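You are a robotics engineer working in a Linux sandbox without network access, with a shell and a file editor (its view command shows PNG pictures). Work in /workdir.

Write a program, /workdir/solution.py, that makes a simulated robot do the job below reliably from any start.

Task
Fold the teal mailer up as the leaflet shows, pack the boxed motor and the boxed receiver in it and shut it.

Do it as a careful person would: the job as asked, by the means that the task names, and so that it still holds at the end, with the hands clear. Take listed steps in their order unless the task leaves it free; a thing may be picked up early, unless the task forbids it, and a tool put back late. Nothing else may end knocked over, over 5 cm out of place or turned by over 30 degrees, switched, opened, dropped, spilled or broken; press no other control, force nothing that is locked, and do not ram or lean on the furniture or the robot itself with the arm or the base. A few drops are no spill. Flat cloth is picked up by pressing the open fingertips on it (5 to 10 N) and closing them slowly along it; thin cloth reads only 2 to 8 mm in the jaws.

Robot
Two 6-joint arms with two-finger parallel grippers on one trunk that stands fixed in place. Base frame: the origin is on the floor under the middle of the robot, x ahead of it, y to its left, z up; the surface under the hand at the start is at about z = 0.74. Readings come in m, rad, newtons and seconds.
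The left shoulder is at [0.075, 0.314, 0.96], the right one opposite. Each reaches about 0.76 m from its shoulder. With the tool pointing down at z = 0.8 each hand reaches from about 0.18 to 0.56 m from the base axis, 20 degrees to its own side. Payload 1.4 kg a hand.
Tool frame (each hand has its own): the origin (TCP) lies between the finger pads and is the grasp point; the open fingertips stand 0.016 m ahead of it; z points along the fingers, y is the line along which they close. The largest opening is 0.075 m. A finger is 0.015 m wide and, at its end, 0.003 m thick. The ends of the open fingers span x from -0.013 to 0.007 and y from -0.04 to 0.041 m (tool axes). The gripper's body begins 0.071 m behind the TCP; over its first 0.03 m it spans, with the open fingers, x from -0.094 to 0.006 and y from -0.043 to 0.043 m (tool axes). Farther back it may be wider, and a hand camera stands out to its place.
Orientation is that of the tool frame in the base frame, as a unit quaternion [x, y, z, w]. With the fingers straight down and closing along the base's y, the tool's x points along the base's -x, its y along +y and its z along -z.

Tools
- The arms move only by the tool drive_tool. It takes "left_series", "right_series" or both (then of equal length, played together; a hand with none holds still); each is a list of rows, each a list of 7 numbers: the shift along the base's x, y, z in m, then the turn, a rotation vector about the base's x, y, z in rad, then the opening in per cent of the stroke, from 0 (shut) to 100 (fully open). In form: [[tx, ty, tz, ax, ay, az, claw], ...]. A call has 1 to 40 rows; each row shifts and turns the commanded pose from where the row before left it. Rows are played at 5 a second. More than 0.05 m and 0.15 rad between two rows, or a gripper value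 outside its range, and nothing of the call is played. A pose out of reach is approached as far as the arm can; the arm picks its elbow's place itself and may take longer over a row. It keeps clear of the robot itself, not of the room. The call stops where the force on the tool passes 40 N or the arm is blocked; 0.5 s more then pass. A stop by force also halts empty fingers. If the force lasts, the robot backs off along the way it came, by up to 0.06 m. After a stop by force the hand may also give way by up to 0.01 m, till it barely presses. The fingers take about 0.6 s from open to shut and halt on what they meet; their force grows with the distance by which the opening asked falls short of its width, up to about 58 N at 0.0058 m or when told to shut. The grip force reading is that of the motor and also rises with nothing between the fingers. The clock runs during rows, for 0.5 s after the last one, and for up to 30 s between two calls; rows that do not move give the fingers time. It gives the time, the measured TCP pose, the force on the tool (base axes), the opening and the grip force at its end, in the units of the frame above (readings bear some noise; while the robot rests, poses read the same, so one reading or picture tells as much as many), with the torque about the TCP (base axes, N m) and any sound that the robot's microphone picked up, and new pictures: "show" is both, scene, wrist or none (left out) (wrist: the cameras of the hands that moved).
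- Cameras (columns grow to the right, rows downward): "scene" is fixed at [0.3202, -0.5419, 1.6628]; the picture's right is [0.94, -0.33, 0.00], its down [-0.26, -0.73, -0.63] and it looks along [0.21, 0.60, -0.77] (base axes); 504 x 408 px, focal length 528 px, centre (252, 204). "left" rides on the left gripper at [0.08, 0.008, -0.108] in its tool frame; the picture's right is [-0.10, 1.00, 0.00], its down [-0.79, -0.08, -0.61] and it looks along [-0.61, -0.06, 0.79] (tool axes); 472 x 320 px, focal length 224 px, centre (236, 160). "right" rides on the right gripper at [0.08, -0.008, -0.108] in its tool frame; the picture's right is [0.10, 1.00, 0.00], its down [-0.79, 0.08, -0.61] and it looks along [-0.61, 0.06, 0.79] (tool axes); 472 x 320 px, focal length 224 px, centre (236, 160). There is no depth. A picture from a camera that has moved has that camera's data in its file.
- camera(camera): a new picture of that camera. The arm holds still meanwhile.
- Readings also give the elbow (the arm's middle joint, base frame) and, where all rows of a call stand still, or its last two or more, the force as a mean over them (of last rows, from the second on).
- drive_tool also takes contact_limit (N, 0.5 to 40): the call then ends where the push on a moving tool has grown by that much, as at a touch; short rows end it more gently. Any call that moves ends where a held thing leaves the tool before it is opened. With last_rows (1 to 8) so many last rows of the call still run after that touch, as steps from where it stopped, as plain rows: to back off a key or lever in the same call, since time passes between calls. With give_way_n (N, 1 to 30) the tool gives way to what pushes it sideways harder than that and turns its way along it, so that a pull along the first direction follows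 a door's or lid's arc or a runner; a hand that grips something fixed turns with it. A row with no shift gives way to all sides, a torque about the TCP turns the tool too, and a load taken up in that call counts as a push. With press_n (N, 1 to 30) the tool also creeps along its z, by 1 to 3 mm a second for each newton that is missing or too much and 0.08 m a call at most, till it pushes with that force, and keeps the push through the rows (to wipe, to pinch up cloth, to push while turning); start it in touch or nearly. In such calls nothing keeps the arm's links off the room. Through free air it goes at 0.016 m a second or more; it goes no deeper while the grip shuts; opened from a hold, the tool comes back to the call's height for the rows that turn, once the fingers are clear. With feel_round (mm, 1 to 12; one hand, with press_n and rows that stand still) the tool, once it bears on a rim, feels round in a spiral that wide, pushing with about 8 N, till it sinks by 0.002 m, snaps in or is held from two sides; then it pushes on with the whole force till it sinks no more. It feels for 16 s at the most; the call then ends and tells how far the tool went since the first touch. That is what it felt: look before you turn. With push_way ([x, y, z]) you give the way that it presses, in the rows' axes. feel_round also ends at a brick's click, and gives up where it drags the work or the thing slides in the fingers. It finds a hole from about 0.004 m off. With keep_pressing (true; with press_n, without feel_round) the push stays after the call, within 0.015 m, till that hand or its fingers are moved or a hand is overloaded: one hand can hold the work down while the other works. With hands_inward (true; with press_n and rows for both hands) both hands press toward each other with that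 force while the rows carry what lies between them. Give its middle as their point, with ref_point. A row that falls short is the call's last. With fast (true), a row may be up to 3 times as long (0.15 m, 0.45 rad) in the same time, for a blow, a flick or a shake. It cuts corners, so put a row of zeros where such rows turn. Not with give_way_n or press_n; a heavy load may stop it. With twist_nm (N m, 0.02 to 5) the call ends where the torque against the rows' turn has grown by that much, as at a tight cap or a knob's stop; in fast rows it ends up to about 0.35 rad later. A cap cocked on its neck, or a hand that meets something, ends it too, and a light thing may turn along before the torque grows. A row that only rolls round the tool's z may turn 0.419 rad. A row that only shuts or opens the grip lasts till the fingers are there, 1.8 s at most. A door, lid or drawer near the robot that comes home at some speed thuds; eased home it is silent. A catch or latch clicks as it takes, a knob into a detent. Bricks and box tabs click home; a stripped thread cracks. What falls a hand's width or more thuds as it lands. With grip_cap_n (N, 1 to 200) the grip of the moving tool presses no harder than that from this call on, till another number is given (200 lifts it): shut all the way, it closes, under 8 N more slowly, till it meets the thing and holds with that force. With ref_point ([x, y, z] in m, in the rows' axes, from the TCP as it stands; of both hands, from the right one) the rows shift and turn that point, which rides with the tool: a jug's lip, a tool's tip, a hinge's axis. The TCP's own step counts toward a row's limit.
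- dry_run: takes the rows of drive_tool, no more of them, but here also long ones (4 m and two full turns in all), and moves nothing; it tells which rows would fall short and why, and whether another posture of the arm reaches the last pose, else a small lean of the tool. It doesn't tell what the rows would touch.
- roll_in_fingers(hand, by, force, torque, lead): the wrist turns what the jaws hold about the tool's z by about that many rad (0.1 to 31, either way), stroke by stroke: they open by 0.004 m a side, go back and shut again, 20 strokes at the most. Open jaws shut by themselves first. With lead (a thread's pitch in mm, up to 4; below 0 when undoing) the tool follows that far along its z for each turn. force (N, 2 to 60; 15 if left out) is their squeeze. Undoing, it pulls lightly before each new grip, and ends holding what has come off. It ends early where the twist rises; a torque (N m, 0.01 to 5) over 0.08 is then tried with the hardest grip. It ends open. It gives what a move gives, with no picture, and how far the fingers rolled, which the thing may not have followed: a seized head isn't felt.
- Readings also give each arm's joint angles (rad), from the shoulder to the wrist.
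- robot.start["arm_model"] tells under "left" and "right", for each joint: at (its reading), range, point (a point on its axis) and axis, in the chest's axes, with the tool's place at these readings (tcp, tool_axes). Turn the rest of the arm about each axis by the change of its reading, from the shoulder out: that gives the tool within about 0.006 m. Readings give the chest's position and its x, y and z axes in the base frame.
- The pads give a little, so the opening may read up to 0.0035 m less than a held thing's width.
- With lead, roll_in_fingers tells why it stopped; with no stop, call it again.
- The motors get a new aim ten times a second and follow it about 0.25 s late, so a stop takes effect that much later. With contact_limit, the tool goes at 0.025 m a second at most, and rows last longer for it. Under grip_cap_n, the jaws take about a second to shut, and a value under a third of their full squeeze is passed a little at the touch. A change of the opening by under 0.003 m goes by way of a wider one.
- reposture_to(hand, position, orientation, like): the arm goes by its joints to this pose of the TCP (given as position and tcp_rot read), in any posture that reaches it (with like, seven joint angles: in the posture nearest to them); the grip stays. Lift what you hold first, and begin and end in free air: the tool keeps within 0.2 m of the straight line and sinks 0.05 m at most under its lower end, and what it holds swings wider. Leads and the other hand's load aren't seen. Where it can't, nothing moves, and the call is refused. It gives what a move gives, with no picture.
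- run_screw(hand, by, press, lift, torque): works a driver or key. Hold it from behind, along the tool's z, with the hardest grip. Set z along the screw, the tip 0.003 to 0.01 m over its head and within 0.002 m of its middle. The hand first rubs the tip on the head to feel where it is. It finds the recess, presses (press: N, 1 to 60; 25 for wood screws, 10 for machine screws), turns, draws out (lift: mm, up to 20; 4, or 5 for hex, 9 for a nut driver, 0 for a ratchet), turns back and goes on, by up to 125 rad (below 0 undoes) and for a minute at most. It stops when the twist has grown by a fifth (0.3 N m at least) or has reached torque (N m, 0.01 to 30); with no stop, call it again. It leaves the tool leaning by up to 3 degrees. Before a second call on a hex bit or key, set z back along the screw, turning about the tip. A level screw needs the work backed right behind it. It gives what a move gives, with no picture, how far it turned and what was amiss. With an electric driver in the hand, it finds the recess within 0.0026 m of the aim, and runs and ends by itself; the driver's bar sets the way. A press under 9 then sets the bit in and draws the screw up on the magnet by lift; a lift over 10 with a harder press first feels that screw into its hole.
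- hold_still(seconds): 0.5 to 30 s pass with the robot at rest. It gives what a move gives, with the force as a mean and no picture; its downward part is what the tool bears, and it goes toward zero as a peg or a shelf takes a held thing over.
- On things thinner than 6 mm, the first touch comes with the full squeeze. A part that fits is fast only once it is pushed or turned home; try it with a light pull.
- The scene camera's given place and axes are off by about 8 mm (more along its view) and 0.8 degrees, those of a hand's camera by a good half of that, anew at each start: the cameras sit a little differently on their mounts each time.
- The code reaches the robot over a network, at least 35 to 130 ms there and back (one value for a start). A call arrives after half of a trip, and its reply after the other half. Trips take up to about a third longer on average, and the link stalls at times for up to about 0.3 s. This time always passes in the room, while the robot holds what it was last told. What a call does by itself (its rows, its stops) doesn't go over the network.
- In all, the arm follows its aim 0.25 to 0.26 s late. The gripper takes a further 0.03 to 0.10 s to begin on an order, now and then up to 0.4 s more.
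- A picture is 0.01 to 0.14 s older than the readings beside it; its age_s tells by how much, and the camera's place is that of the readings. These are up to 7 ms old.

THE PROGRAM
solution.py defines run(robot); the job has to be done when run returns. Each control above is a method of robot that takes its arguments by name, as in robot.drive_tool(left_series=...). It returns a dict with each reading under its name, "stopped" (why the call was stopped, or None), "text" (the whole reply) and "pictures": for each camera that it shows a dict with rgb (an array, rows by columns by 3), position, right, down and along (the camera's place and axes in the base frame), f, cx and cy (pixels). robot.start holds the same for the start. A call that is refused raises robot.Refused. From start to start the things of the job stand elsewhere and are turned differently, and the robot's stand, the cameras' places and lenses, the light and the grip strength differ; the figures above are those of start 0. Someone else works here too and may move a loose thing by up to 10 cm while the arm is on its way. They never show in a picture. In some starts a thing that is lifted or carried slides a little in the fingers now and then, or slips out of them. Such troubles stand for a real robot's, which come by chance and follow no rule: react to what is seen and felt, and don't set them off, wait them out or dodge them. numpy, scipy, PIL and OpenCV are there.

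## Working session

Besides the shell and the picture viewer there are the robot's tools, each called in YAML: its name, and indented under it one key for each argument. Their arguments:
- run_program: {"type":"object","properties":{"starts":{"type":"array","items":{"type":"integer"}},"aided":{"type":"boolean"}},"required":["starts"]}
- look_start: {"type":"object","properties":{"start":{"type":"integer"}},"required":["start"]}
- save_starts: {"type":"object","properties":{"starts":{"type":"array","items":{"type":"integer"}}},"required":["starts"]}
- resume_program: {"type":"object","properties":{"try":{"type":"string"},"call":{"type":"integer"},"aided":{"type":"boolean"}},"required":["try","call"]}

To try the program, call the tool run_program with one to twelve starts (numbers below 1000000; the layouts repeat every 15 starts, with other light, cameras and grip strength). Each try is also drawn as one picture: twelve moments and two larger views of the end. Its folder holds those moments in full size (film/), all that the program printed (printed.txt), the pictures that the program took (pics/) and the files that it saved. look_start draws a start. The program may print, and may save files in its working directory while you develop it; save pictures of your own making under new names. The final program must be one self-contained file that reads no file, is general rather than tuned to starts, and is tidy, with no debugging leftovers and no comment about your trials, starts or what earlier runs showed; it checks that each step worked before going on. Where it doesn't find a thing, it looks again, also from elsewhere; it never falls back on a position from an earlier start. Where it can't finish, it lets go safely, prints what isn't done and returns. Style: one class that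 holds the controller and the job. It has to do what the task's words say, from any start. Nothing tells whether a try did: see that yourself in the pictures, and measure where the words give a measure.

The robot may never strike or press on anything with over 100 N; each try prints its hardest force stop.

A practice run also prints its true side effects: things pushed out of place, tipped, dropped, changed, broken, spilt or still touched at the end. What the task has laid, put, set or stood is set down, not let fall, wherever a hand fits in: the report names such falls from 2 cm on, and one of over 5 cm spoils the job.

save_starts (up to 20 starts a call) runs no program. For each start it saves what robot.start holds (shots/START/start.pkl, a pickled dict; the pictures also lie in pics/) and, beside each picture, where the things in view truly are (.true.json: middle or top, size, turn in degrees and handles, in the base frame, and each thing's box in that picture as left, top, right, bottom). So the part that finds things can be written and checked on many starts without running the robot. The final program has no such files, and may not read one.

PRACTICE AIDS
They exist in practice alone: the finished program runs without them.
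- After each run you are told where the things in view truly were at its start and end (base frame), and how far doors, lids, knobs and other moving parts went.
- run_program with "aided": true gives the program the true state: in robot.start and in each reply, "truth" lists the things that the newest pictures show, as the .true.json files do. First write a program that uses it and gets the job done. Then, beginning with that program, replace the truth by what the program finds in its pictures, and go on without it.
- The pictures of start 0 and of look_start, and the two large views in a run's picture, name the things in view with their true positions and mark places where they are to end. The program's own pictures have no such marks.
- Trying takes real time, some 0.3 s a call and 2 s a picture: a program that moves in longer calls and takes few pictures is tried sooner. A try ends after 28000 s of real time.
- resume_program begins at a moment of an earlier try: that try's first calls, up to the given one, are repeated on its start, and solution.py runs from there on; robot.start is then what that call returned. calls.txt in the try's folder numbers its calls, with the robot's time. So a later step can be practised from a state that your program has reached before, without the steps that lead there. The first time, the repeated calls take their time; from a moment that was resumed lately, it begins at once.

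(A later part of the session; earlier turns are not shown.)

```bash
cd /workdir/src; cat 2_see.py
```

```text
    # ---- The mailer's model ----

    def build_blank(self):
        """A map of the flat blank's panels, and points along their edges."""
        self.panel_map = np.zeros((720, 840), np.uint8)
        points, normals, owners = [], [], []
        for index, (_, _, _, outline) in enumerate(BLANK.values()):
            outline = np.array(outline, float)
            cv2.fillPoly(self.panel_map, [np.int32(((outline + (210, 110)) * 2 - .5) * 8)], index + 1, shift=3)
            for start, end in zip(outline, np.roll(outline, -1, 0)):
                length = np.linalg.norm(end - start)
                count = int(length / 4)
                points += [start + (end - start) * (k + .5) / count for k in range(count)]
                normals += [np.array([end[1] - start[1], start[0] - end[0], 0]) / length] * count
                owners += [index] * count
        self.edge_points, self.edge_normals, self.edge_owners = map(np.array, (points, normals, owners))
        self.edge_is_cut = self.panel_at(self.edge_points + self.edge_normals[:, :2]) == 0
        self.edge_points -= CREASE_INSET * self.edge_normals[:, :2] * ~self.edge_is_cut[:, None]
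        self.rides_on = np.eye(len(PANELS), dtype=bool)
        for index, (parent, *_) in enumerate(BLANK.values()):
            if parent:
                self.rides_on[index] |= self.rides_on[PANELS.index(parent)]

    def panel_at(self, points):
        cells = np.clip((points + (210, 110)) * 2, 0, (839, 719)).astype(int)
        return self.panel_map[cells[..., 1], cells[..., 0]]

    def mailer(self, state=None):
        """The state holds the mailer's x, y and yaw, then the angle of each crease."""
        x, y, yaw = (self.state if state is None else state)[:3]
        return frame(spin(Z * yaw), (x, y, TABLE))

    def angle(self, panel):
        return np.degrees(self.state[2 + PANELS.index(panel)])

    def doubt(self, panel):
        """By how many degrees a crease may stand off its noted angle."""
        return np.degrees(np.sqrt(np.diag(self.spread)[2 + PANELS.index(panel)]))

    def expect(self, panel, degrees, doubt):
        """Note where a crease should now stand, give or take `doubt` degrees."""
        index = 2 + PANELS.index(panel)
        self.state[index] = np.radians(degrees)
        self.spread[index], self.spread[:, index] = 0, 0
        self.spread[index, index] = np.radians(doubt) ** 2

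    def panel_frames(self, state):
        """For each panel: where its flat coordinates lie, its crease's axis and a point on that."""
        frames, axes, pivots = [self.mailer(state)], [Z], [self.mailer(state)[:3, 3]]
        for (parent, away, crease, _), angle in zip(list(BLANK.values())[1:], state[3:]):
            held_by, axis, pivot = frames[PANELS.index(parent)], cross(away, Z), away * crease + Z * CARD / 2
            frames.append(held_by @ hinge(axis, pivot, angle))
            axes.append(held_by[:3, :3] @ axis)
            pivots.append(carry(held_by, pivot))
        return np.array(frames), np.array(axes), np.array(pivots)

    def depths(self, frames, eye, targets):
        """Where the rays from the eye meet each panel, as a share of the way to their targets."""
        result = np.full((len(frames), len(targets)), np.inf)
        for index, pose in enumerate(frames):
            start, rays = (eye - pose[:3, 3]) @ pose[:3, :3], (targets - eye) @ pose[:3, :3]
            for face in (0, CARD):
                share = (face - start[2]) / np.where(np.abs(rays[:, 2]) < 1e-6, 1e-6, rays[:, 2])
                hit = (share > 0) & (self.panel_at(start[:2] + rays[:, :2] * share[:, None]) == index + 1)
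                result[index, hit] = np.minimum(result[index, hit], share[hit])
        return result

    # ---- Pictures ----

    @staticmethod
    def given_camera(picture):
        axes = np.array([picture[key] for key in ('right', 'down', 'along')]).T
        return frame(Rotation.from_matrix(axes).as_matrix(), np.array(picture['position']) * 1e3)

    def wrist_camera(self, arm, tip, errors):
        return tip @ nudge(arm.mount, errors[22:])

    def take(self, side):
        """A view from a hand's camera or from the scene camera."""
        name = HANDS.get(side, 'scene')
        reply = self.robot.camera(camera=name)
        picture = reply['pictures'][name]
        self.calls += 1  #D
        self.keep_truth(reply)  #D
        view = SimpleNamespace(side=side, rgb=picture['rgb'].astype(np.float32), focal=picture['f'],
                               centre=np.array([picture['cx'], picture['cy']]) - .5)
        if side != SCENE:
            arm = self.arms[side]
            arm.local = np.zeros(6)
            tip = self.true_pose(arm, arm.joints)
            view.joints, view.pivot = arm.joints, tip[:3, 3]
            view.camera, view.doubt = self.wrist_camera(arm, tip, arm.errors), np.r_[[1.2] * 3, [.004] * 3]
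        else:
            given = self.given_camera(picture)
            view.pivot = given[:3, 3]
            view.camera, view.doubt = nudge(given, self.scene_error), np.r_[[1] * 3, [.001] * 3]
        view.twist = np.zeros(6)
        view.hidden = self.robot_mask(view)
        self.tint_view(view)
        return view

    @staticmethod
    def tint_view(view):
        """Work out how teal each pixel of a view is."""
        red, green, blue = np.moveaxis(view.rgb, 2, 0)
        view.tint, haze = green - red, .8 * min(np.percentile(green + red, .5), 100)
        view.teal = (np.clip((view.tint / (np.maximum(green + red - haze, 0) + 16) - .08) / .16, 0, 1)
                     * np.clip((.14 - np.abs((blue - green) / (blue + green + 10) + .01)) / .04, 0, 1))
        view.evidence = (2 * view.teal - 1) * (1 - view.hidden)

    @staticmethod
    def camera_of(view):
        pivot = frame(place=view.pivot)
        return nudge(pivot, view.twist) @ np.linalg.inv(pivot) @ view.camera

    def project(self, view, points):
        local = carry(np.linalg.inv(self.camera_of(view)), points)
        return view.centre + view.focal * local[..., :2] / np.maximum(local[..., 2:], 5)

    @staticmethod
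    def hand_shape(width):
        """Convex pieces of a hand, by their corners in the tip's frame."""
        def block(*spans):
            return np.stack(np.meshgrid(*spans), -1).reshape(-1, 3)
        pieces = [block((-102, 7), (-47, 47), (-102, -76)), block((-74, -14), (-30, 30), (-215, -100)),
                  block((-100, 7), (-28 - width / 2, 28 + width / 2), (-80, -72))]
        for sign in (1, -1):
            cuts = [block((least, 6), sign * (width / 2 + np.array([0, thick])), [-behind])
                    for behind, least, thick in FINGER]
            pieces += [np.vstack(pair) for pair in zip(cuts, cuts[1:])]
        return pieces + [block((-15, 75), (-13, 13), (-144, -134)), block((72, 106), (-20, 20), (-152, -120))]

    def robot_mask(self, view):
        """The part of a picture that the robot may cover."""
        mask = np.zeros(view.rgb.shape[:2], np.uint8)
        cube = np.stack(np.meshgrid(*[(-1, 1)] * 3), -1).reshape(-1, 3)
        to_camera = np.linalg.inv(view.camera)
        for side, arm in self.arms.items():
            tip = self.true_pose(arm, arm.joints)
            pieces = [carry(tip, piece) for piece in self.hand_shape(arm.width)]
            if side == view.side:
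                pieces = pieces[:-2]
            else:
                points = self.chain(arm, arm.joints)[1]
                pieces += [np.vstack([a + 36 * cube, b + 36 * cube]) for a, b in zip(points, points[1:])]
            for piece in pieces:
                piece = piece[carry(to_camera, piece)[:, 2] > 10]
                if len(piece) > 2:
                    pixels = np.clip(self.project(view, piece), -3000, 3000).astype(np.int32)
                    cv2.fillConvexPoly(mask, cv2.convexHull(pixels), 1)
        return cv2.dilate(mask, np.ones((7, 7), np.uint8))

    @staticmethod
    def sample(image, pixels, outside=0):
        return map_coordinates(image, [pixels[..., 1], pixels[..., 0]], order=1, cval=outside)

    def visible_edges(self, view, state, carrier=0):
        """The edge points that should show in a view as a step from teal to another colour."""
        frames, axes, pivots = self.panel_frames(state)
        eye = self.camera_of(view)[:3, 3]
        poses = frames[self.edge_owners]
        upper = np.einsum('ni,ni->n', eye - poses[:, :3, 3], poses[:, :3, 2]) > CARD / 2
        points = np.einsum('nij,nj->ni', poses[:, :3, :3], np.c_[self.edge_points, CARD * upper]) + poses[:, :3, 3]
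        normals = np.einsum('nij,nj->ni', poses[:, :3, :3], self.edge_normals)
        pixels = self.project(view, points)
        keep = np.flatnonzero((self.sample(view.hidden, pixels, 1) == 0) & self.rides_on[self.edge_owners, carrier])
        points, normals, pixels, faces = points[keep], normals[keep], pixels[keep], poses[keep, :3, 2]
        along = self.project(view, points + cross(faces, normals)) - pixels
        across = along[:, ::-1] * (1, -1) / np.maximum(np.linalg.norm(along, axis=1), 1e-6)[:, None]
        zoom = np.einsum('ni,ni->n', self.project(view, points + normals) - pixels, across)
        across *= np.sign(zoom)[:, None]
        back = points + faces * np.where(upper[keep], -CARD, CARD)[:, None]
        rim = np.einsum('ni,ni->n', self.project(view, back) - pixels, across)
        distance = np.linalg.norm(points - eye, axis=1)
        camera = self.camera_of(view)
        outward = across @ camera[:3, :2].T * (distance / view.focal)[:, None]
        inside, outside = np.split(self.depths(frames, eye, np.vstack(
            [points - 1.5 * outward, points + (2 + np.maximum(rim, 0))[:, None] * outward])), 2, axis=1)
        owners = self.edge_owners[keep]
        own = inside[owners, np.arange(len(keep))]
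        cut = self.edge_is_cut[keep]
        usable = (np.isfinite(own) & (inside.min(0) > own - 1 / distance) & (np.abs(zoom) > .1)
                  & np.where(cut, (rim > 1.2) & (outside.min(0) > 1) | np.isinf(outside.min(0)),
                             (rim < 0) & np.isinf(outside.min(0))))
        return SimpleNamespace(points=points[usable], pixels=pixels[usable], across=across[usable],
                               owners=owners[usable], axes=axes, pivots=pivots)

    def find_steps(self, view, edges, reach):
        """For each edge point, how far off the nearest clear step lies and how clear it is."""
        span = int(min(30, 2.5 * reach.max() + 2))
        offsets = np.arange(-span - 2, span + 2.1, .5)
        line = edges.pixels[:, None] + edges.across[:, None] * offsets[:, None]
        teal, tint = self.sample(view.teal, line, np.nan), self.sample(view.tint, line)
        teal[self.sample(view.hidden, line) > 0] = np.nan
        step = np.nan_to_num(np.minimum(teal[:, :-8], teal[:, 1:-7] + .3) - np.minimum(teal[:, 6:-2], teal[:, 8:]))
        step *= np.clip((tint[:, 3:-5] - tint[:, 5:-3]) / (.25 * np.abs(tint[:, :-8]) + 3), 0, 2) / 4 + .5
        rows = np.arange(len(step))
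        best = np.argmax(step * np.exp(-.5 * (offsets[4:-4] / (1.5 * reach[:, None] + 1.5)) ** 2), axis=1)
        window = np.minimum.accumulate(tint[rows[:, None], best[:, None] + np.arange(9)][:, 1:], axis=1)
        share = (window - window[:, -1:]) / (window[:, :1] - window[:, -1:] + 1e-3)
        return offsets[best] + .25 + share.sum(1) / 2, np.clip((step[rows, best] - .2) / .4, 0, 1)

    def edge_slopes(self, view, edges):
        """How each edge point moves across its edge with the state and with the camera."""
        camera = self.camera_of(view)
        local = carry(np.linalg.inv(camera), edges.points)
        pull = np.c_[edges.across, -np.einsum('ni,ni->n', edges.across, local[:, :2]) / local[:, 2]]
        pull = pull * (view.focal / local[:, 2:]) @ camera[:3, :3].T
        swing = cross(edges.axes, edges.points[:, None] - edges.pivots)
        by_state = np.c_[pull[:, :2], np.einsum('nki,ni->nk', swing, pull) * self.rides_on[edges.owners]]
        return by_state, -np.c_[pull, cross(edges.points - view.pivot, pull)]

    def fit(self, views, state, spread, widths=(12, 8, 5, 3, 2, 1.2, .8, .8)):
        """Fit the model's edges to the views. Gives the state, its spread and the share of edges found."""
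        size = len(state)
        prior = np.diag(np.r_[np.zeros(size), np.concatenate([view.doubt ** 2 for view in views])])
        prior[:size, :size] = spread
        mean = np.r_[state, np.zeros(6 * len(views))]
        guess = np.r_[state, np.concatenate([view.twist for view in views])]
        for width in widths:
            matrix = np.linalg.inv(prior)
            vector = matrix @ (mean - guess)
            found, sought = np.zeros((2, len(PANELS)))
            for number, view in enumerate(views):
                edges = view.edges = self.visible_edges(view, guess[:size])
                if not len(edges.points):
                    continue
                slopes = np.zeros((len(edges.points), len(guess)))
                slopes[:, :size], slopes[:, size + 6 * number:][:, :6] = self.edge_slopes(view, edges)
                reach = np.clip(np.sqrt(np.einsum('ni,ij,nj->n', slopes, prior, slopes)), .8, width)
                misses, clear = self.find_steps(view, edges, reach)
                weights = clear / (1 + (misses / reach) ** 2) ** 2 / (reach + .4) ** 2
                matrix += slopes.T @ (slopes * weights[:, None])
                vector += slopes.T @ (weights * misses)
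                view.hits = (clear > .3) & (np.abs(misses) < 1.5)
                found += np.bincount(edges.owners, view.hits, len(PANELS))
                sought += np.bincount(edges.owners, minlength=len(PANELS))
            guess = guess + np.linalg.solve(matrix, vector)
            for view, twist in zip(views, guess[size:].reshape(-1, 6)):
                view.twist = twist
        return SimpleNamespace(state=guess[:size], spread=np.linalg.inv(matrix)[:size, :size], found=found,
                               sought=sought, share=found.sum() / max(sought.sum(), 30),
                               certainty=matrix[size:, size:], twists=[view.twist for view in views])

    def silhouette(self, view, state):
        """The pixels of a view that the mailer covers in this state."""
        mask = np.zeros(view.teal.shape, np.uint8)
        to_camera = np.linalg.inv(self.camera_of(view))
        for pose, (*_, outline) in zip(self.panel_frames(state)[0], BLANK.values()):
            points = carry(pose, np.c_[outline, np.full(len(outline), CARD / 2)])
            points = points[carry(to_camera, points)[:, 2] > 10]
            if len(points) > 2:
                cv2.fillPoly(mask, [np.int32(np.clip(self.project(view, points), -3000, 3000) * 8)], 1, shift=3)
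        return mask

    def from_above(self, view, image, middle, half, cell, height=CARD):
        """An image redrawn as a map of the table about `middle`, rows along x and columns along y."""
        ticks = np.arange(-half, half + 1, cell)
        grid = np.stack(np.meshgrid(middle[0] + ticks, middle[1] + ticks, [TABLE + height], indexing='ij'), -1)
        pixels = self.project(view, grid[:, :, 0]).astype(np.float32)
        return cv2.remap(image.astype(np.float32), pixels[..., 0], pixels[..., 1], cv2.INTER_LINEAR)

    def search(self, views, state, half, yaws):
        """The state with the place and yaw at which the flat blank best covers the teal in the views."""
        cell, size = 4, 252
        evidence = sum(self.from_above(view, view.evidence, state, half + size, cell) for view in views)
        ticks = np.arange(-size, size + 1, cell)
        grid = np.stack(np.meshgrid(ticks, ticks, indexing='ij'), -1)
        best = (-np.inf, state)
        for yaw in state[2] + np.radians(yaws):
            shape = np.float32(self.panel_at(grid @ spin(Z * yaw)[:2, :2]) > 0)
            score = cv2.matchTemplate(evidence, shape, cv2.TM_CCORR)
            place = state[:2] + np.array(np.unravel_index(np.argmax(score), score.shape)) * cell - half
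            best = max(best, (score.max(), np.r_[place, yaw, state[3:]]), key=lambda pair: pair[0])
        return best[1]

    def cover(self, views, state):
        """How well the mailer in this state covers the teal in the views, and nothing else."""
        return sum(cv2.sumElems(view.evidence * self.silhouette(view, state))[0] for view in views) / 80

    def support(self, views, state, carrier=0):
        """The same, together with how many edges of a panel and of those it carries show where they should."""
        total = self.cover(views, state)
        for view in views:
            edges = self.visible_edges(view, state, carrier)
            if len(edges.points):
                misses, clear = self.find_steps(view, edges, np.full(len(edges.points), 2))
                total += np.sum(clear * np.exp(-(misses / 3) ** 2) - .3)
        return total

    def slide_onto_teal(self, views, state):
        """The state shifted and turned for as long as that covers more teal."""
        steps = [np.r_[step, np.zeros(len(state) - 3)] / np.r_[1, 1, 130, np.ones(len(state) - 3)]
                 for step in np.ndindex(3, 3, 3) for step in [np.subtract(step, 1)] if np.abs(step).sum() < 3]
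        for size in (45, 45, 22, 22, 11, 11, 5, 5):
            state = max((state + size * step for step in steps), key=partial(self.cover, views))
        return state

    def locate(self, views, state, spread):
        """Fit the model; try other angles for creases in doubt, and other places if it fits badly."""
        def better(start, loosened=(), doubts=()):
            loose = (best.prior[1] if best else spread).copy()
            for index, doubt in zip(loosened, doubts):
                loose[index], loose[:, index], loose[index, index] = 0, 0, doubt ** 2
            fit = self.fit(views, start, loose)
            fit.score, fit.prior = self.support(views, fit.state), (start, loose)
            fit = best if best and (best.score > fit.score - 2 or best.share > fit.share + .15) else fit
            for view, twist in zip(views, fit.twists):
                view.twist = twist
            return fit

        best = None
        best = better(state)
        for thorough in (False, True):
            if best.share < .62:
                place = self.slide_onto_teal(views, best.state)[:3]
                best = better(np.r_[place, best.prior[0][3:]], (0, 1, 2), (10, 10, .08))
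            for carrier in range(1, len(PANELS)):
                index, missing = 2 + carrier, (best.sought - best.found)[self.rides_on[:, carrier]].sum()
                if spread[index, index] > .08 ** 2 or thorough and missing > .2 * best.sought.sum():
                    angles = state[index] + np.radians(np.r_[-150:-30:6, -30:30:3, 30:151:6])
                    angles = angles[(angles > -.8) & (angles < 2.8)]
                    trials = np.tile(best.state, (len(angles), 1))
                    trials[:, index] = angles
                    angle = max(trials, key=lambda trial: self.support(views, trial, carrier)
                                - min(15 * abs(trial[index] - state[index]), 14))[index]
                    if abs(angle - best.state[index]) > .04:
                        start = np.r_[best.state[:3], best.prior[0][3:]]
                        start[index] = angle
                        best = better(start, [index], [.1])
            if best.share > .55:
                break
        return best

    def look(self, *sides, shift=4):
        """Update the model of the mailer, which may have slid by `shift` mm. Tells whether the cameras showed it."""
        since = self.calls  #D
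        views = [self.take(side) for side in sides]
        spread = self.spread + np.diag(np.r_[shift, shift, shift / 150, [.01] * (len(PANELS) - 1)] ** 2)
        true = self.true_angles(since)  #D
        self.save_look(views, spread, true)  #D
        fit = self.locate(views, self.state, spread)
        if self.closing() > 60:
            ajar = self.state.copy()
            ajar[[2 + PANELS.index('lid'), 2 + PANELS.index('tuck')]] = np.radians((40, 55))
            fit = max(fit, self.locate(views, ajar, spread), key=lambda each: each.score)
        self.report(views, fit, true)  #D
        if fit.share > .55:
            self.state, self.spread = fit.state, fit.spread
            for view, twist in zip(views, fit.twists):
                if view.side != SCENE:
                    self.arms[view.side].local = twist
        for arm in self.arms.values():
            arm.goal = self.true_pose(arm, arm.wanted)
        self.require(fit.share > .25 or fit.sought.sum() < 100, 'the mailer is not as it should be')
        return fit.share > .55
```

```bash
cd /workdir/src; cat 4_boxes.py 5_tools.py
```

```text
    # ---- Finding the boxes ----

    @staticmethod
    def box_colour(view, name):
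        """An image that rises by about 1 from the surroundings to the box."""
        red, green, blue = np.moveaxis(view.rgb, 2, 0)
        if name == 'motor':
            redness, yellowness = np.log((red + 15) / (green + 15)), np.log((green + 15) / (blue + 15))
            mat = (redness + yellowness > 0) & (redness > -.15) & (view.hidden == 0)
            orange = np.clip((redness - np.median(np.r_[redness[mat], .08]) - .05) / .2, 0, 1.6)
            orange = np.float32(orange * np.clip(yellowness / .1 + 1.2, 0, 1))
            return cv2.morphologyEx(orange, cv2.MORPH_CLOSE, np.ones((3, 3)))
        white = np.minimum(np.minimum(red, green), blue)
        return (np.log(white + 20) - .4 * np.log(275 - white)) / .33

    def box_scores(self, view, name, colour, places, slack):
        """How well a box at each x, y and yaw matches a view: 1 if its outline and its top show clearly."""
        half = np.array(BOXES[name]) / 2
        normals = np.repeat([X, Y, -X, -Y], 7, 0)
        rim = (normals + cross(Z, normals) * np.tile(np.linspace(-.85, .85, 7), 4)[:, None]) * half
        top = np.array([(x, y, 0) for x in np.linspace(-.6, .6, 7) for y in np.linspace(-.5, .5, 5)]) * half
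        axes = Rotation.from_rotvec(places[:, 2:] * Z).as_matrix().transpose(0, 2, 1)
        middles = np.c_[places[:, :2], np.full(len(places), TABLE + 2 * half[2])][:, None]
        rim, normals, top = rim @ axes + middles, normals @ axes, top @ axes + middles
        sight = rim - self.camera_of(view)[:3, 3]
        if name == 'motor':
            rim[..., 2] -= 2 * half[2] * (np.sum(sight * normals, 2) < 0)
        step = normals * (slack + 1.2 * np.linalg.norm(sight, axis=2, keepdims=True) / view.focal)
        inner, outer, top = (self.sample(colour, self.project(view, points), np.nan)
                             for points in (rim - step, rim + step, top))
        sides = np.nan_to_num(np.clip(inner - outer, -1, 1)).reshape(-1, 4, 7).mean(2)
        if name == 'motor':
            top = top - np.median(np.nan_to_num(outer), 1)[:, None]
        else:
            top = 2 * (np.median(np.nan_to_num(inner), 1)[:, None] - top)
        top = np.clip(1.6 * np.nan_to_num(np.clip(top, -1, 1)).mean(1), 0, 1)
        return .5 * sides.mean(1) + .25 * np.sort(sides, 1)[:, :2].mean(1) + .25 * top

    def spot_box(self, view, name, middle, half):
        """The likeliest places of a box within `half` mm of a point, best first, with their scores."""
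        colour, cell = self.box_colour(view, name), 4
        plan = np.uint8(self.from_above(view, 10 * colour, middle, half + 40, cell, BOXES[name][2]))
        seen = self.from_above(view, 1 - view.hidden, middle, half + 40, cell, BOXES[name][2])
        odd = np.float32(plan) - cv2.medianBlur(plan, 25)
        odd = cv2.GaussianBlur(np.minimum(np.maximum(odd, -odd / 3), 15) * seen, (0, 0), 3.5)[10:-10, 10:-10]
        peaks = np.argwhere((odd == cv2.dilate(odd, np.ones((9, 9)))) & (odd > 2))
        colour[view.hidden > 0] = np.nan
        found = []
        for peak in sorted(peaks, key=lambda peak: -odd[tuple(peak)])[:40]:
            place = np.r_[middle[:2] + peak * cell - half, 0]
            for step, turns in ((5, range(0, 180, 15)), (1.5, range(-9, 10, 3)), (.5, range(-3, 4))):
                shifts = step * np.arange(-3, 4)
                trials = place + np.stack(np.meshgrid(shifts, shifts, np.radians(turns)), -1).reshape(-1, 3)
                scores = self.box_scores(view, name, colour, trials, .8 + step / 2)
                place = trials[scores > scores.max() - .01].mean(0) if step < 1 else trials[np.argmax(scores)]
                if scores.max() < .2:
                    break
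            top = np.r_[place[:2], TABLE + BOXES[name][2]] + 8 * np.array([X, Y, -X, -Y])
            teal = self.sample(view.teal, self.project(view, top))
            found.append((scores.max() - .15 * teal.min(), place))
        return sorted(found, key=lambda pair: -pair[0])

    def note_box(self, name, views, middle, half, least, bonus=0):
        """Keep the best place at which the views show a box, if clearly enough; the expected place has a bonus."""
        def credit(place):
            return bonus * (np.linalg.norm(place[:2] - middle[:2]) < 12) - .15 * (self.room(place[None])[0] < 15)

        found = [(score + credit(place), place)
                 for view in views for score, place in self.spot_box(view, name, middle, half)]
        score, place = max(found, key=lambda pair: pair[0], default=(0, None))
        self.log_box(name, views, score, place, middle, half)  #D
        if score > least:
            self.boxes[name] = place
        return score > least

    def survey(self, number):
        """Views of the whole mat from one of the lookouts."""
        place, angles = LOOKOUTS[number % len(LOOKOUTS)]
        origin = self.square_frame((0, 0))
        self.travel({side: [self.at(side, place, attitude(*angles), STROKE, origin=origin)] for side in HANDS})
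        return [self.take(side) for side in (SCENE, RIGHT, LEFT)]

    def find_box(self, name, views=None):
        """Look for a box all over the mat."""
        for number in range(2 * len(LOOKOUTS)):
            views = views or self.survey(number)
            if self.note_box(name, views, np.array([470, 0]), 520, .75 if number < len(LOOKOUTS) else .55):
                return
            views = None
        raise Failed(f'the {name} is nowhere to be seen')

    # ---- Handling the boxes ----

    def box_grip(self, grip, place, rise=0, opening=0, down=0, back=0):
        """A waypoint with the fingertips about a box, or above it."""
        origin = self.mailer(np.r_[place[:2], place[2] + grip.quarter * np.pi / 2])
        return self.at(grip.side, (back + 4 * np.sin(np.radians(grip.skew)), 0, GRIP_HEIGHT + rise),
                       attitude(0, 0, 90, grip.skew), opening, -down * Z, origin)

    def strain(self, grip, place):
        """How awkward a grip is for its arm; infinite if it is out of reach or touches the mailer."""
        arm = self.arms[grip.side]
        try:
            joints = np.array([self.joints_for(arm, self.box_grip(grip, place, rise).pose, USUAL_POSTURE)
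                               for rise in (0, 90)])
        except Failed:
            return np.inf
        hand = carry(self.box_grip(grip, place).pose, self.hand_corners)
        local = carry(np.linalg.inv(self.mailer()), hand)
        crowded = self.angle('back') > 30 and (np.abs(local[:, :2] - (0, 25)) < (92, 88)).all(1).any()
        easy = (EASY_JOINTS[0] <= joints).all() and (joints <= EASY_JOINTS[1]).all()
        if crowded or not easy or self.trunk_room(arm, joints[0]) < 0:
            return np.inf
        return np.sum((2 * (joints[0] - EASY_JOINTS.mean(0)) / np.ptp(EASY_JOINTS, axis=0)) ** 2)

    def box_grips(self, name, place, for_packing=False):
        """The ways to take hold of a box, easiest first; far away also askew, so that the jaws turn the box."""
        side = RIGHT if place[1] < 0 else LEFT
        choices = [(range(4), (0, -10, -20, -30, -40)), (np.add.outer(range(4), (-.22, 0, .22)).flat, (-38, -46))]
        if for_packing:
            choices = [((0, 2) if name == 'receiver' else range(4), (-10, -20, -30))]
        for quarters, skews in choices:
            grips = [SimpleNamespace(side=side, quarter=quarter, skew=skew) for quarter in quarters for skew in skews]
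            for grip in grips:
                grip.width = BOXES[name][1 - round(grip.quarter) % 2]
                grip.cost = (self.strain(grip, place) + abs(grip.skew + 10) / 40 + grip.width / 20
                             + (grip.quarter % 1 > 0))
            grips = sorted((grip for grip in grips if grip.cost < np.inf), key=lambda grip: grip.cost)
            if grips:
                break
        return grips

    def approach_box(self, name):
        """Bring the nearer hand over a box, searching for the box anew if it is gone. Tells whether it got there."""
        for number in range(4):
            place = self.boxes[name]
            grips = self.box_grips(name, place)
            if not grips:
                return False
            grip = grips[number * len(grips) // 4]
            self.travel({grip.side: [self.box_grip(grip, place, 110, STROKE, back=5 - grip.skew)]})
            if self.note_box(name, [self.take(grip.side)], place, 120, .65, .25):
                return bool(self.box_grips(name, self.boxes[name]))
            self.find_box(name)
        raise Failed(f'the {name} is not where it was seen')

    def pick_box(self, name, grip):
        """Lift a box off the table. Tells whether the hand holds it."""
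        side, seen = grip.side, self.boxes[name]
        self.move({side: [self.box_grip(grip, seen, rise, STROKE) for rise in (90, 50)]})
        if not self.note_box(name, [self.take(side)], seen, 40, .6, .3):
            return False
        place = self.boxes[name]
        place[2] = seen[2] + wrap(place[2] - seen[2], np.pi / 2 if name == 'motor' else np.pi)
        if np.linalg.norm((place - seen) * (1, 1, 60)) > 22:
            return False
        self.move({side: [self.box_grip(grip, place, rise, STROKE) for rise in (25, 0)]}, 8)
        if self.tip(side)[2] < GRIP_HEIGHT + 6:
            self.move({side: [self.box_grip(grip, place)] * 7}, grip_cap_n=BOX_SQUEEZE)
        if self.holds(grip):
            self.move({side: [self.box_grip(grip, place, 30)]}, 8)
        if not self.holds(grip):
            self.withdraw(side)
            return False
        return True

    def holds(self, grip):
        """Whether the jaws stand as far apart as the box is wide."""
        return abs(self.arms[grip.side].width - grip.width + 1) < 5

    def withdraw(self, side, opening=STROKE):
        """Open the fingers and lift them straight up."""
        self.move({side: [self.here(side, opening=opening)] * 4}, grip_cap_n=200)
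        self.move({side: [self.here(side, 25 * Z)]}, 8)
        self.move({side: [self.here(side, 80 * Z)]})

    def set_box(self, grip, place, level=0):
        """Lower a held box until it rests, and let go. Tells whether it was held until then."""
        for rise, down, pace in ((12, 0, 10), (0, 3, 3)):
            if self.holds(grip):
                self.move({grip.side: [self.box_grip(grip, place, level + rise),
                                       self.box_grip(grip, place, level + rise, down=down)]}, pace)
                self.require(self.tip(grip.side)[2] < 50 or not self.holds(grip), 'the box rests on a wall')
        held = self.holds(grip)
        self.withdraw(grip.side, grip.width + 5 if held else 0)
        return held

    def shift_box(self, name, grip, deliver):
        """Pick a box up and deliver it to a new place; if that fails, put it back."""
        if not self.pick_box(name, grip):
            return
        try:
            deliver()
        except Failed:
            if self.holds(grip):
                self.resume_aim(grip.side)
                self.move({grip.side: [self.here(grip.side, 40 * Z), self.box_grip(grip, self.boxes[name], 85)]}, 20)
                self.set_box(grip, self.boxes[name])
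            raise

    def parking(self, name):
        """A grip on a box, and a place out of the way from which it can be packed."""
        place = self.boxes[name]
        grips = self.box_grips(name, place)
        outward = 1 if place[1] > 0 else -1
        spots = np.array([(x, outward * y) for x in range(440, 640, 10) for y in range(170, 400, 10)], float)
        costs = (np.linalg.norm(spots - (self.target[0] + 100, outward * 290), axis=1)
                 - 12 * self.merit(name, spots) + 12 * np.maximum(38 - self.room(spots), 0))
        for spot in spots[np.argsort(costs)[:20]]:
            for yaw in sorted(range(0, 360, 15), key=lambda yaw: abs(wrap(yaw + 15 * outward, 180))):
                goal = np.r_[spot, np.radians(yaw)]
                for grip in grips:
                    if (abs(wrap(goal[2] - place[2], 2 * np.pi)) < 2 and self.strain(grip, goal) < np.inf
                            and self.box_grips(name, goal, for_packing=True)):
                        return grip, goal
        raise Failed(f'there is no place to put the {name} aside')

    def park_box(self, name):
        """Move a box to where it is out of the way."""
        def deliver():
            self.move({grip.side: [self.box_grip(grip, goal, 30)]}, 20)
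            if self.set_box(grip, goal):
                self.boxes[name] = goal

        grip, goal = self.parking(name)
        self.log('park', name, vars(grip), self.boxes[name], goal)  #D
        self.shift_box(name, grip, deliver)

    def clear_mat(self):
        """Put aside the boxes that lie in the way of the blank or of the hands."""
        for name in BOXES:
            enough = -6
            for _ in range(7):
                self.require(self.approach_box(name), f'the {name} is out of reach')
                if self.merit(name, self.boxes[name][None, :2])[0] > enough:
                    break
                self.park_box(name)
                enough = min(enough, self.merit(name, self.parking(name)[1][None, :2])[0] - 20)
            else:
                raise Failed(f'the {name} could not be put aside')

    def in_mailer(self, name):
        """A box's x and y in the mailer's frame."""
        return carry(np.linalg.inv(self.mailer()), (*self.boxes[name][:2], TABLE))[:2]

    def depth_in_mailer(self, name):
        """By how many mm a box's middle lies within the mailer's walls."""
        return min((72, 42) - np.abs(self.in_mailer(name)))

    def stow_box(self, name, grip):
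        """Carry the held box over the mailer and set it down in the half away from the other box."""
        def inside(x):
            return np.r_[carry(self.mailer(), (x, 1, 0))[:2], self.state[2]]

        other, = set(BOXES) - {name}
        side, square = grip.side, SimpleNamespace(**{**vars(grip), 'quarter': 0})
        divide = 0 if self.depth_in_mailer(other) > 0 else self.in_mailer(name)[0]
        slot = -34 if self.in_mailer(other)[0] > divide else 34
        self.move({side: [self.box_grip(grip, self.boxes[name], 70),
                          self.box_grip(square, inside(side * 190), 85)]}, 20)
        if self.holds(grip):
            self.look(-side)
            self.move({side: [self.box_grip(square, inside(slot), 85)]}, 20)
        held = self.set_box(square, inside(slot), CARD)
        self.move({side: [self.at(side, (side * slot - 25, 0, 115), attitude(0, 0, 90), STROKE)]})
        if held:
            self.boxes[name] = inside(slot)
        seen = self.note_box(name, [self.take(side)], inside(slot), 40, .55)
        self.stand_by(side)
        if not held and not seen:
            self.find_box(name)

    def pack_box(self, name):
        """Put a box in the mailer, or first where it can be gripped for that."""
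        if not self.approach_box(name):
            if self.depth_in_mailer(name) < 0:
                self.require(abs(self.boxes[name][1]) < 220, f'the {name} is out of reach')
                self.inspect()
                self.slide_mailer((self.target[0], -140 * np.sign(self.boxes[name][1])))
            return
        grips = self.box_grips(name, self.boxes[name], for_packing=True)
        if not grips or abs(self.state[1]) > 70 and abs(self.boxes[name][1]) < 200:
            self.park_box(name)
        elif abs(self.state[1]) > 70:
            self.inspect()
            self.slide_mailer(self.target)
        else:
            self.log('pack', name, vars(grips[0]))  #D
            self.shift_box(name, grips[0], partial(self.stow_box, name, grips[0]))
            if self.depth_in_mailer(name) > 0:
                self.inspect()
    # ---- Handling card ----

    def lie(self, side, name, degrees=None):
        """Where a panel's flat coordinates lie for the right hand, at its own or another angle."""
        panel = name if name in BLANK else (name, side)
        state = self.state.copy()
        if degrees is not None:
            state[2 + PANELS.index(panel)] = np.radians(degrees)
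        mirror = np.diag([side, 1., 1, 1])
        return mirror @ np.linalg.inv(self.mailer()) @ self.panel_frames(state)[0][PANELS.index(panel)] @ mirror

    @staticmethod
    def ahead(axes, way, finger=None):
        """How far the end of the shut fingers, or of one finger, reaches along `way` from its middle."""
        return np.abs(way @ axes) @ (6, 2.5 if finger is None else 1.25, 0)

    def against(self, side, name, point, axes, push=(0, 0, 0), gap=0):
        """A waypoint with the shut fingertips behind a point of a panel and the fingers just touching
        its outer face or its edge; `push` is in the panel's axes."""
        panel = self.lie(side, name)
        local = FINGER_EDGES @ (panel[:3, :3].T @ axes).T + (*point, 0)
        behind = self.panel_at(local[:, :2]) == 1 + PANELS.index(name if name in BLANK else (name, RIGHT))
        return self.at(side, carry(panel, (*point, -gap - local[behind, 2].max())), axes, push=panel[:3, :3] @ push)

    def hold(self, side, place, axes, force=15):
        """Pin the card to the table with shut fingers."""
        x, y, z = place
        z += self.ahead(axes, Z)
        self.move({side: [self.at(side, (x, y, z) - axes[:, 2] * 45, axes), self.at(side, (x, y, z + 6), axes)]})
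        self.move({side: [self.at(side, (x, y, z), axes), self.at(side, (x, y, z), axes, push=-force * Z)]}, 4)

    def let_go(self, side, back=15):
        """Take the push off a hand and draw it back along its fingers."""
        self.move({side: [self.here(side), self.here(side, 6 * Z),
                          self.here(side, -back * self.arms[side].goal[:3, 2])]}, 12)

    def pry(self, side, name, edge, outward, axes, degrees, force, opening=60):
        """Lift a flat panel by the friction of one fingertip on its edge."""
        lower = axes[:, 1] * -np.sign(axes[2, 1]) * (opening / 2 + 1.25)
        offset = outward * self.ahead(axes, outward, 1) + Z * self.ahead(axes, Z, 1) - lower

        def go(pace, *steps):
            path = []
            for angle, gap, rise, inward, up in steps:
                panel = self.lie(side, name, angle)
                path.append(self.at(side, carry(panel, edge) + offset + gap * outward + rise * Z, axes, opening,
                                    panel[:3, :3] @ (up * Z - inward * outward)))
            self.move({side: path}, pace)

        go(35, (0, 12, 35, 0, 0), (0, 7, 6, 0, 0))
        self.look(side)
        go(4, (0, 7, 0, 0, 0), (0, 7, 0, 0, -4))
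        go(3, (0, 0, 0, 2.5, -4), (0, 0, 0, force + 2.5, -3.5))
        go(3, (0, 0, 0, force, -1), (0, 0, 0, force, 0),
           *[(angle, 0, 0, force, force * .4) for angle in np.linspace(0, degrees, 5)[1:]])
        self.log(self.peek(side))  #D
        go(6, (degrees * .6, 0, 0, force / 2, 0), (degrees / 2, 0, 0, 0, 0), (degrees / 2, 20, 0, 0, 0))

    def note(self, side, name, degrees, doubt=8):
        """Expect the crease of a panel on this side at an angle."""
        self.expect(name if name in BLANK else (name, side), degrees, doubt)

    def pinch(self, side, name, degrees, point, axes, opening=0, back=0, **options):
        """A waypoint with the fingers about a panel that stands at this angle; `axes` are given for the flat panel."""
        panel = self.lie(side, name, degrees)
        place = carry(panel, (*point, CARD / 2) - back * axes[:, 2])
        return self.at(side, place, panel[:3, :3] @ axes, opening, **options)

    def shifted(self, side, point, shift):
        """A waypoint shifted along the mailer's axes, without its push."""
        shift = self.mailer()[:3, :3] @ (np.array(shift) * (side, 1, 1))
        return SimpleNamespace(pose=frame(place=shift) @ point.pose, opening=point.opening, push=np.zeros(3))
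```

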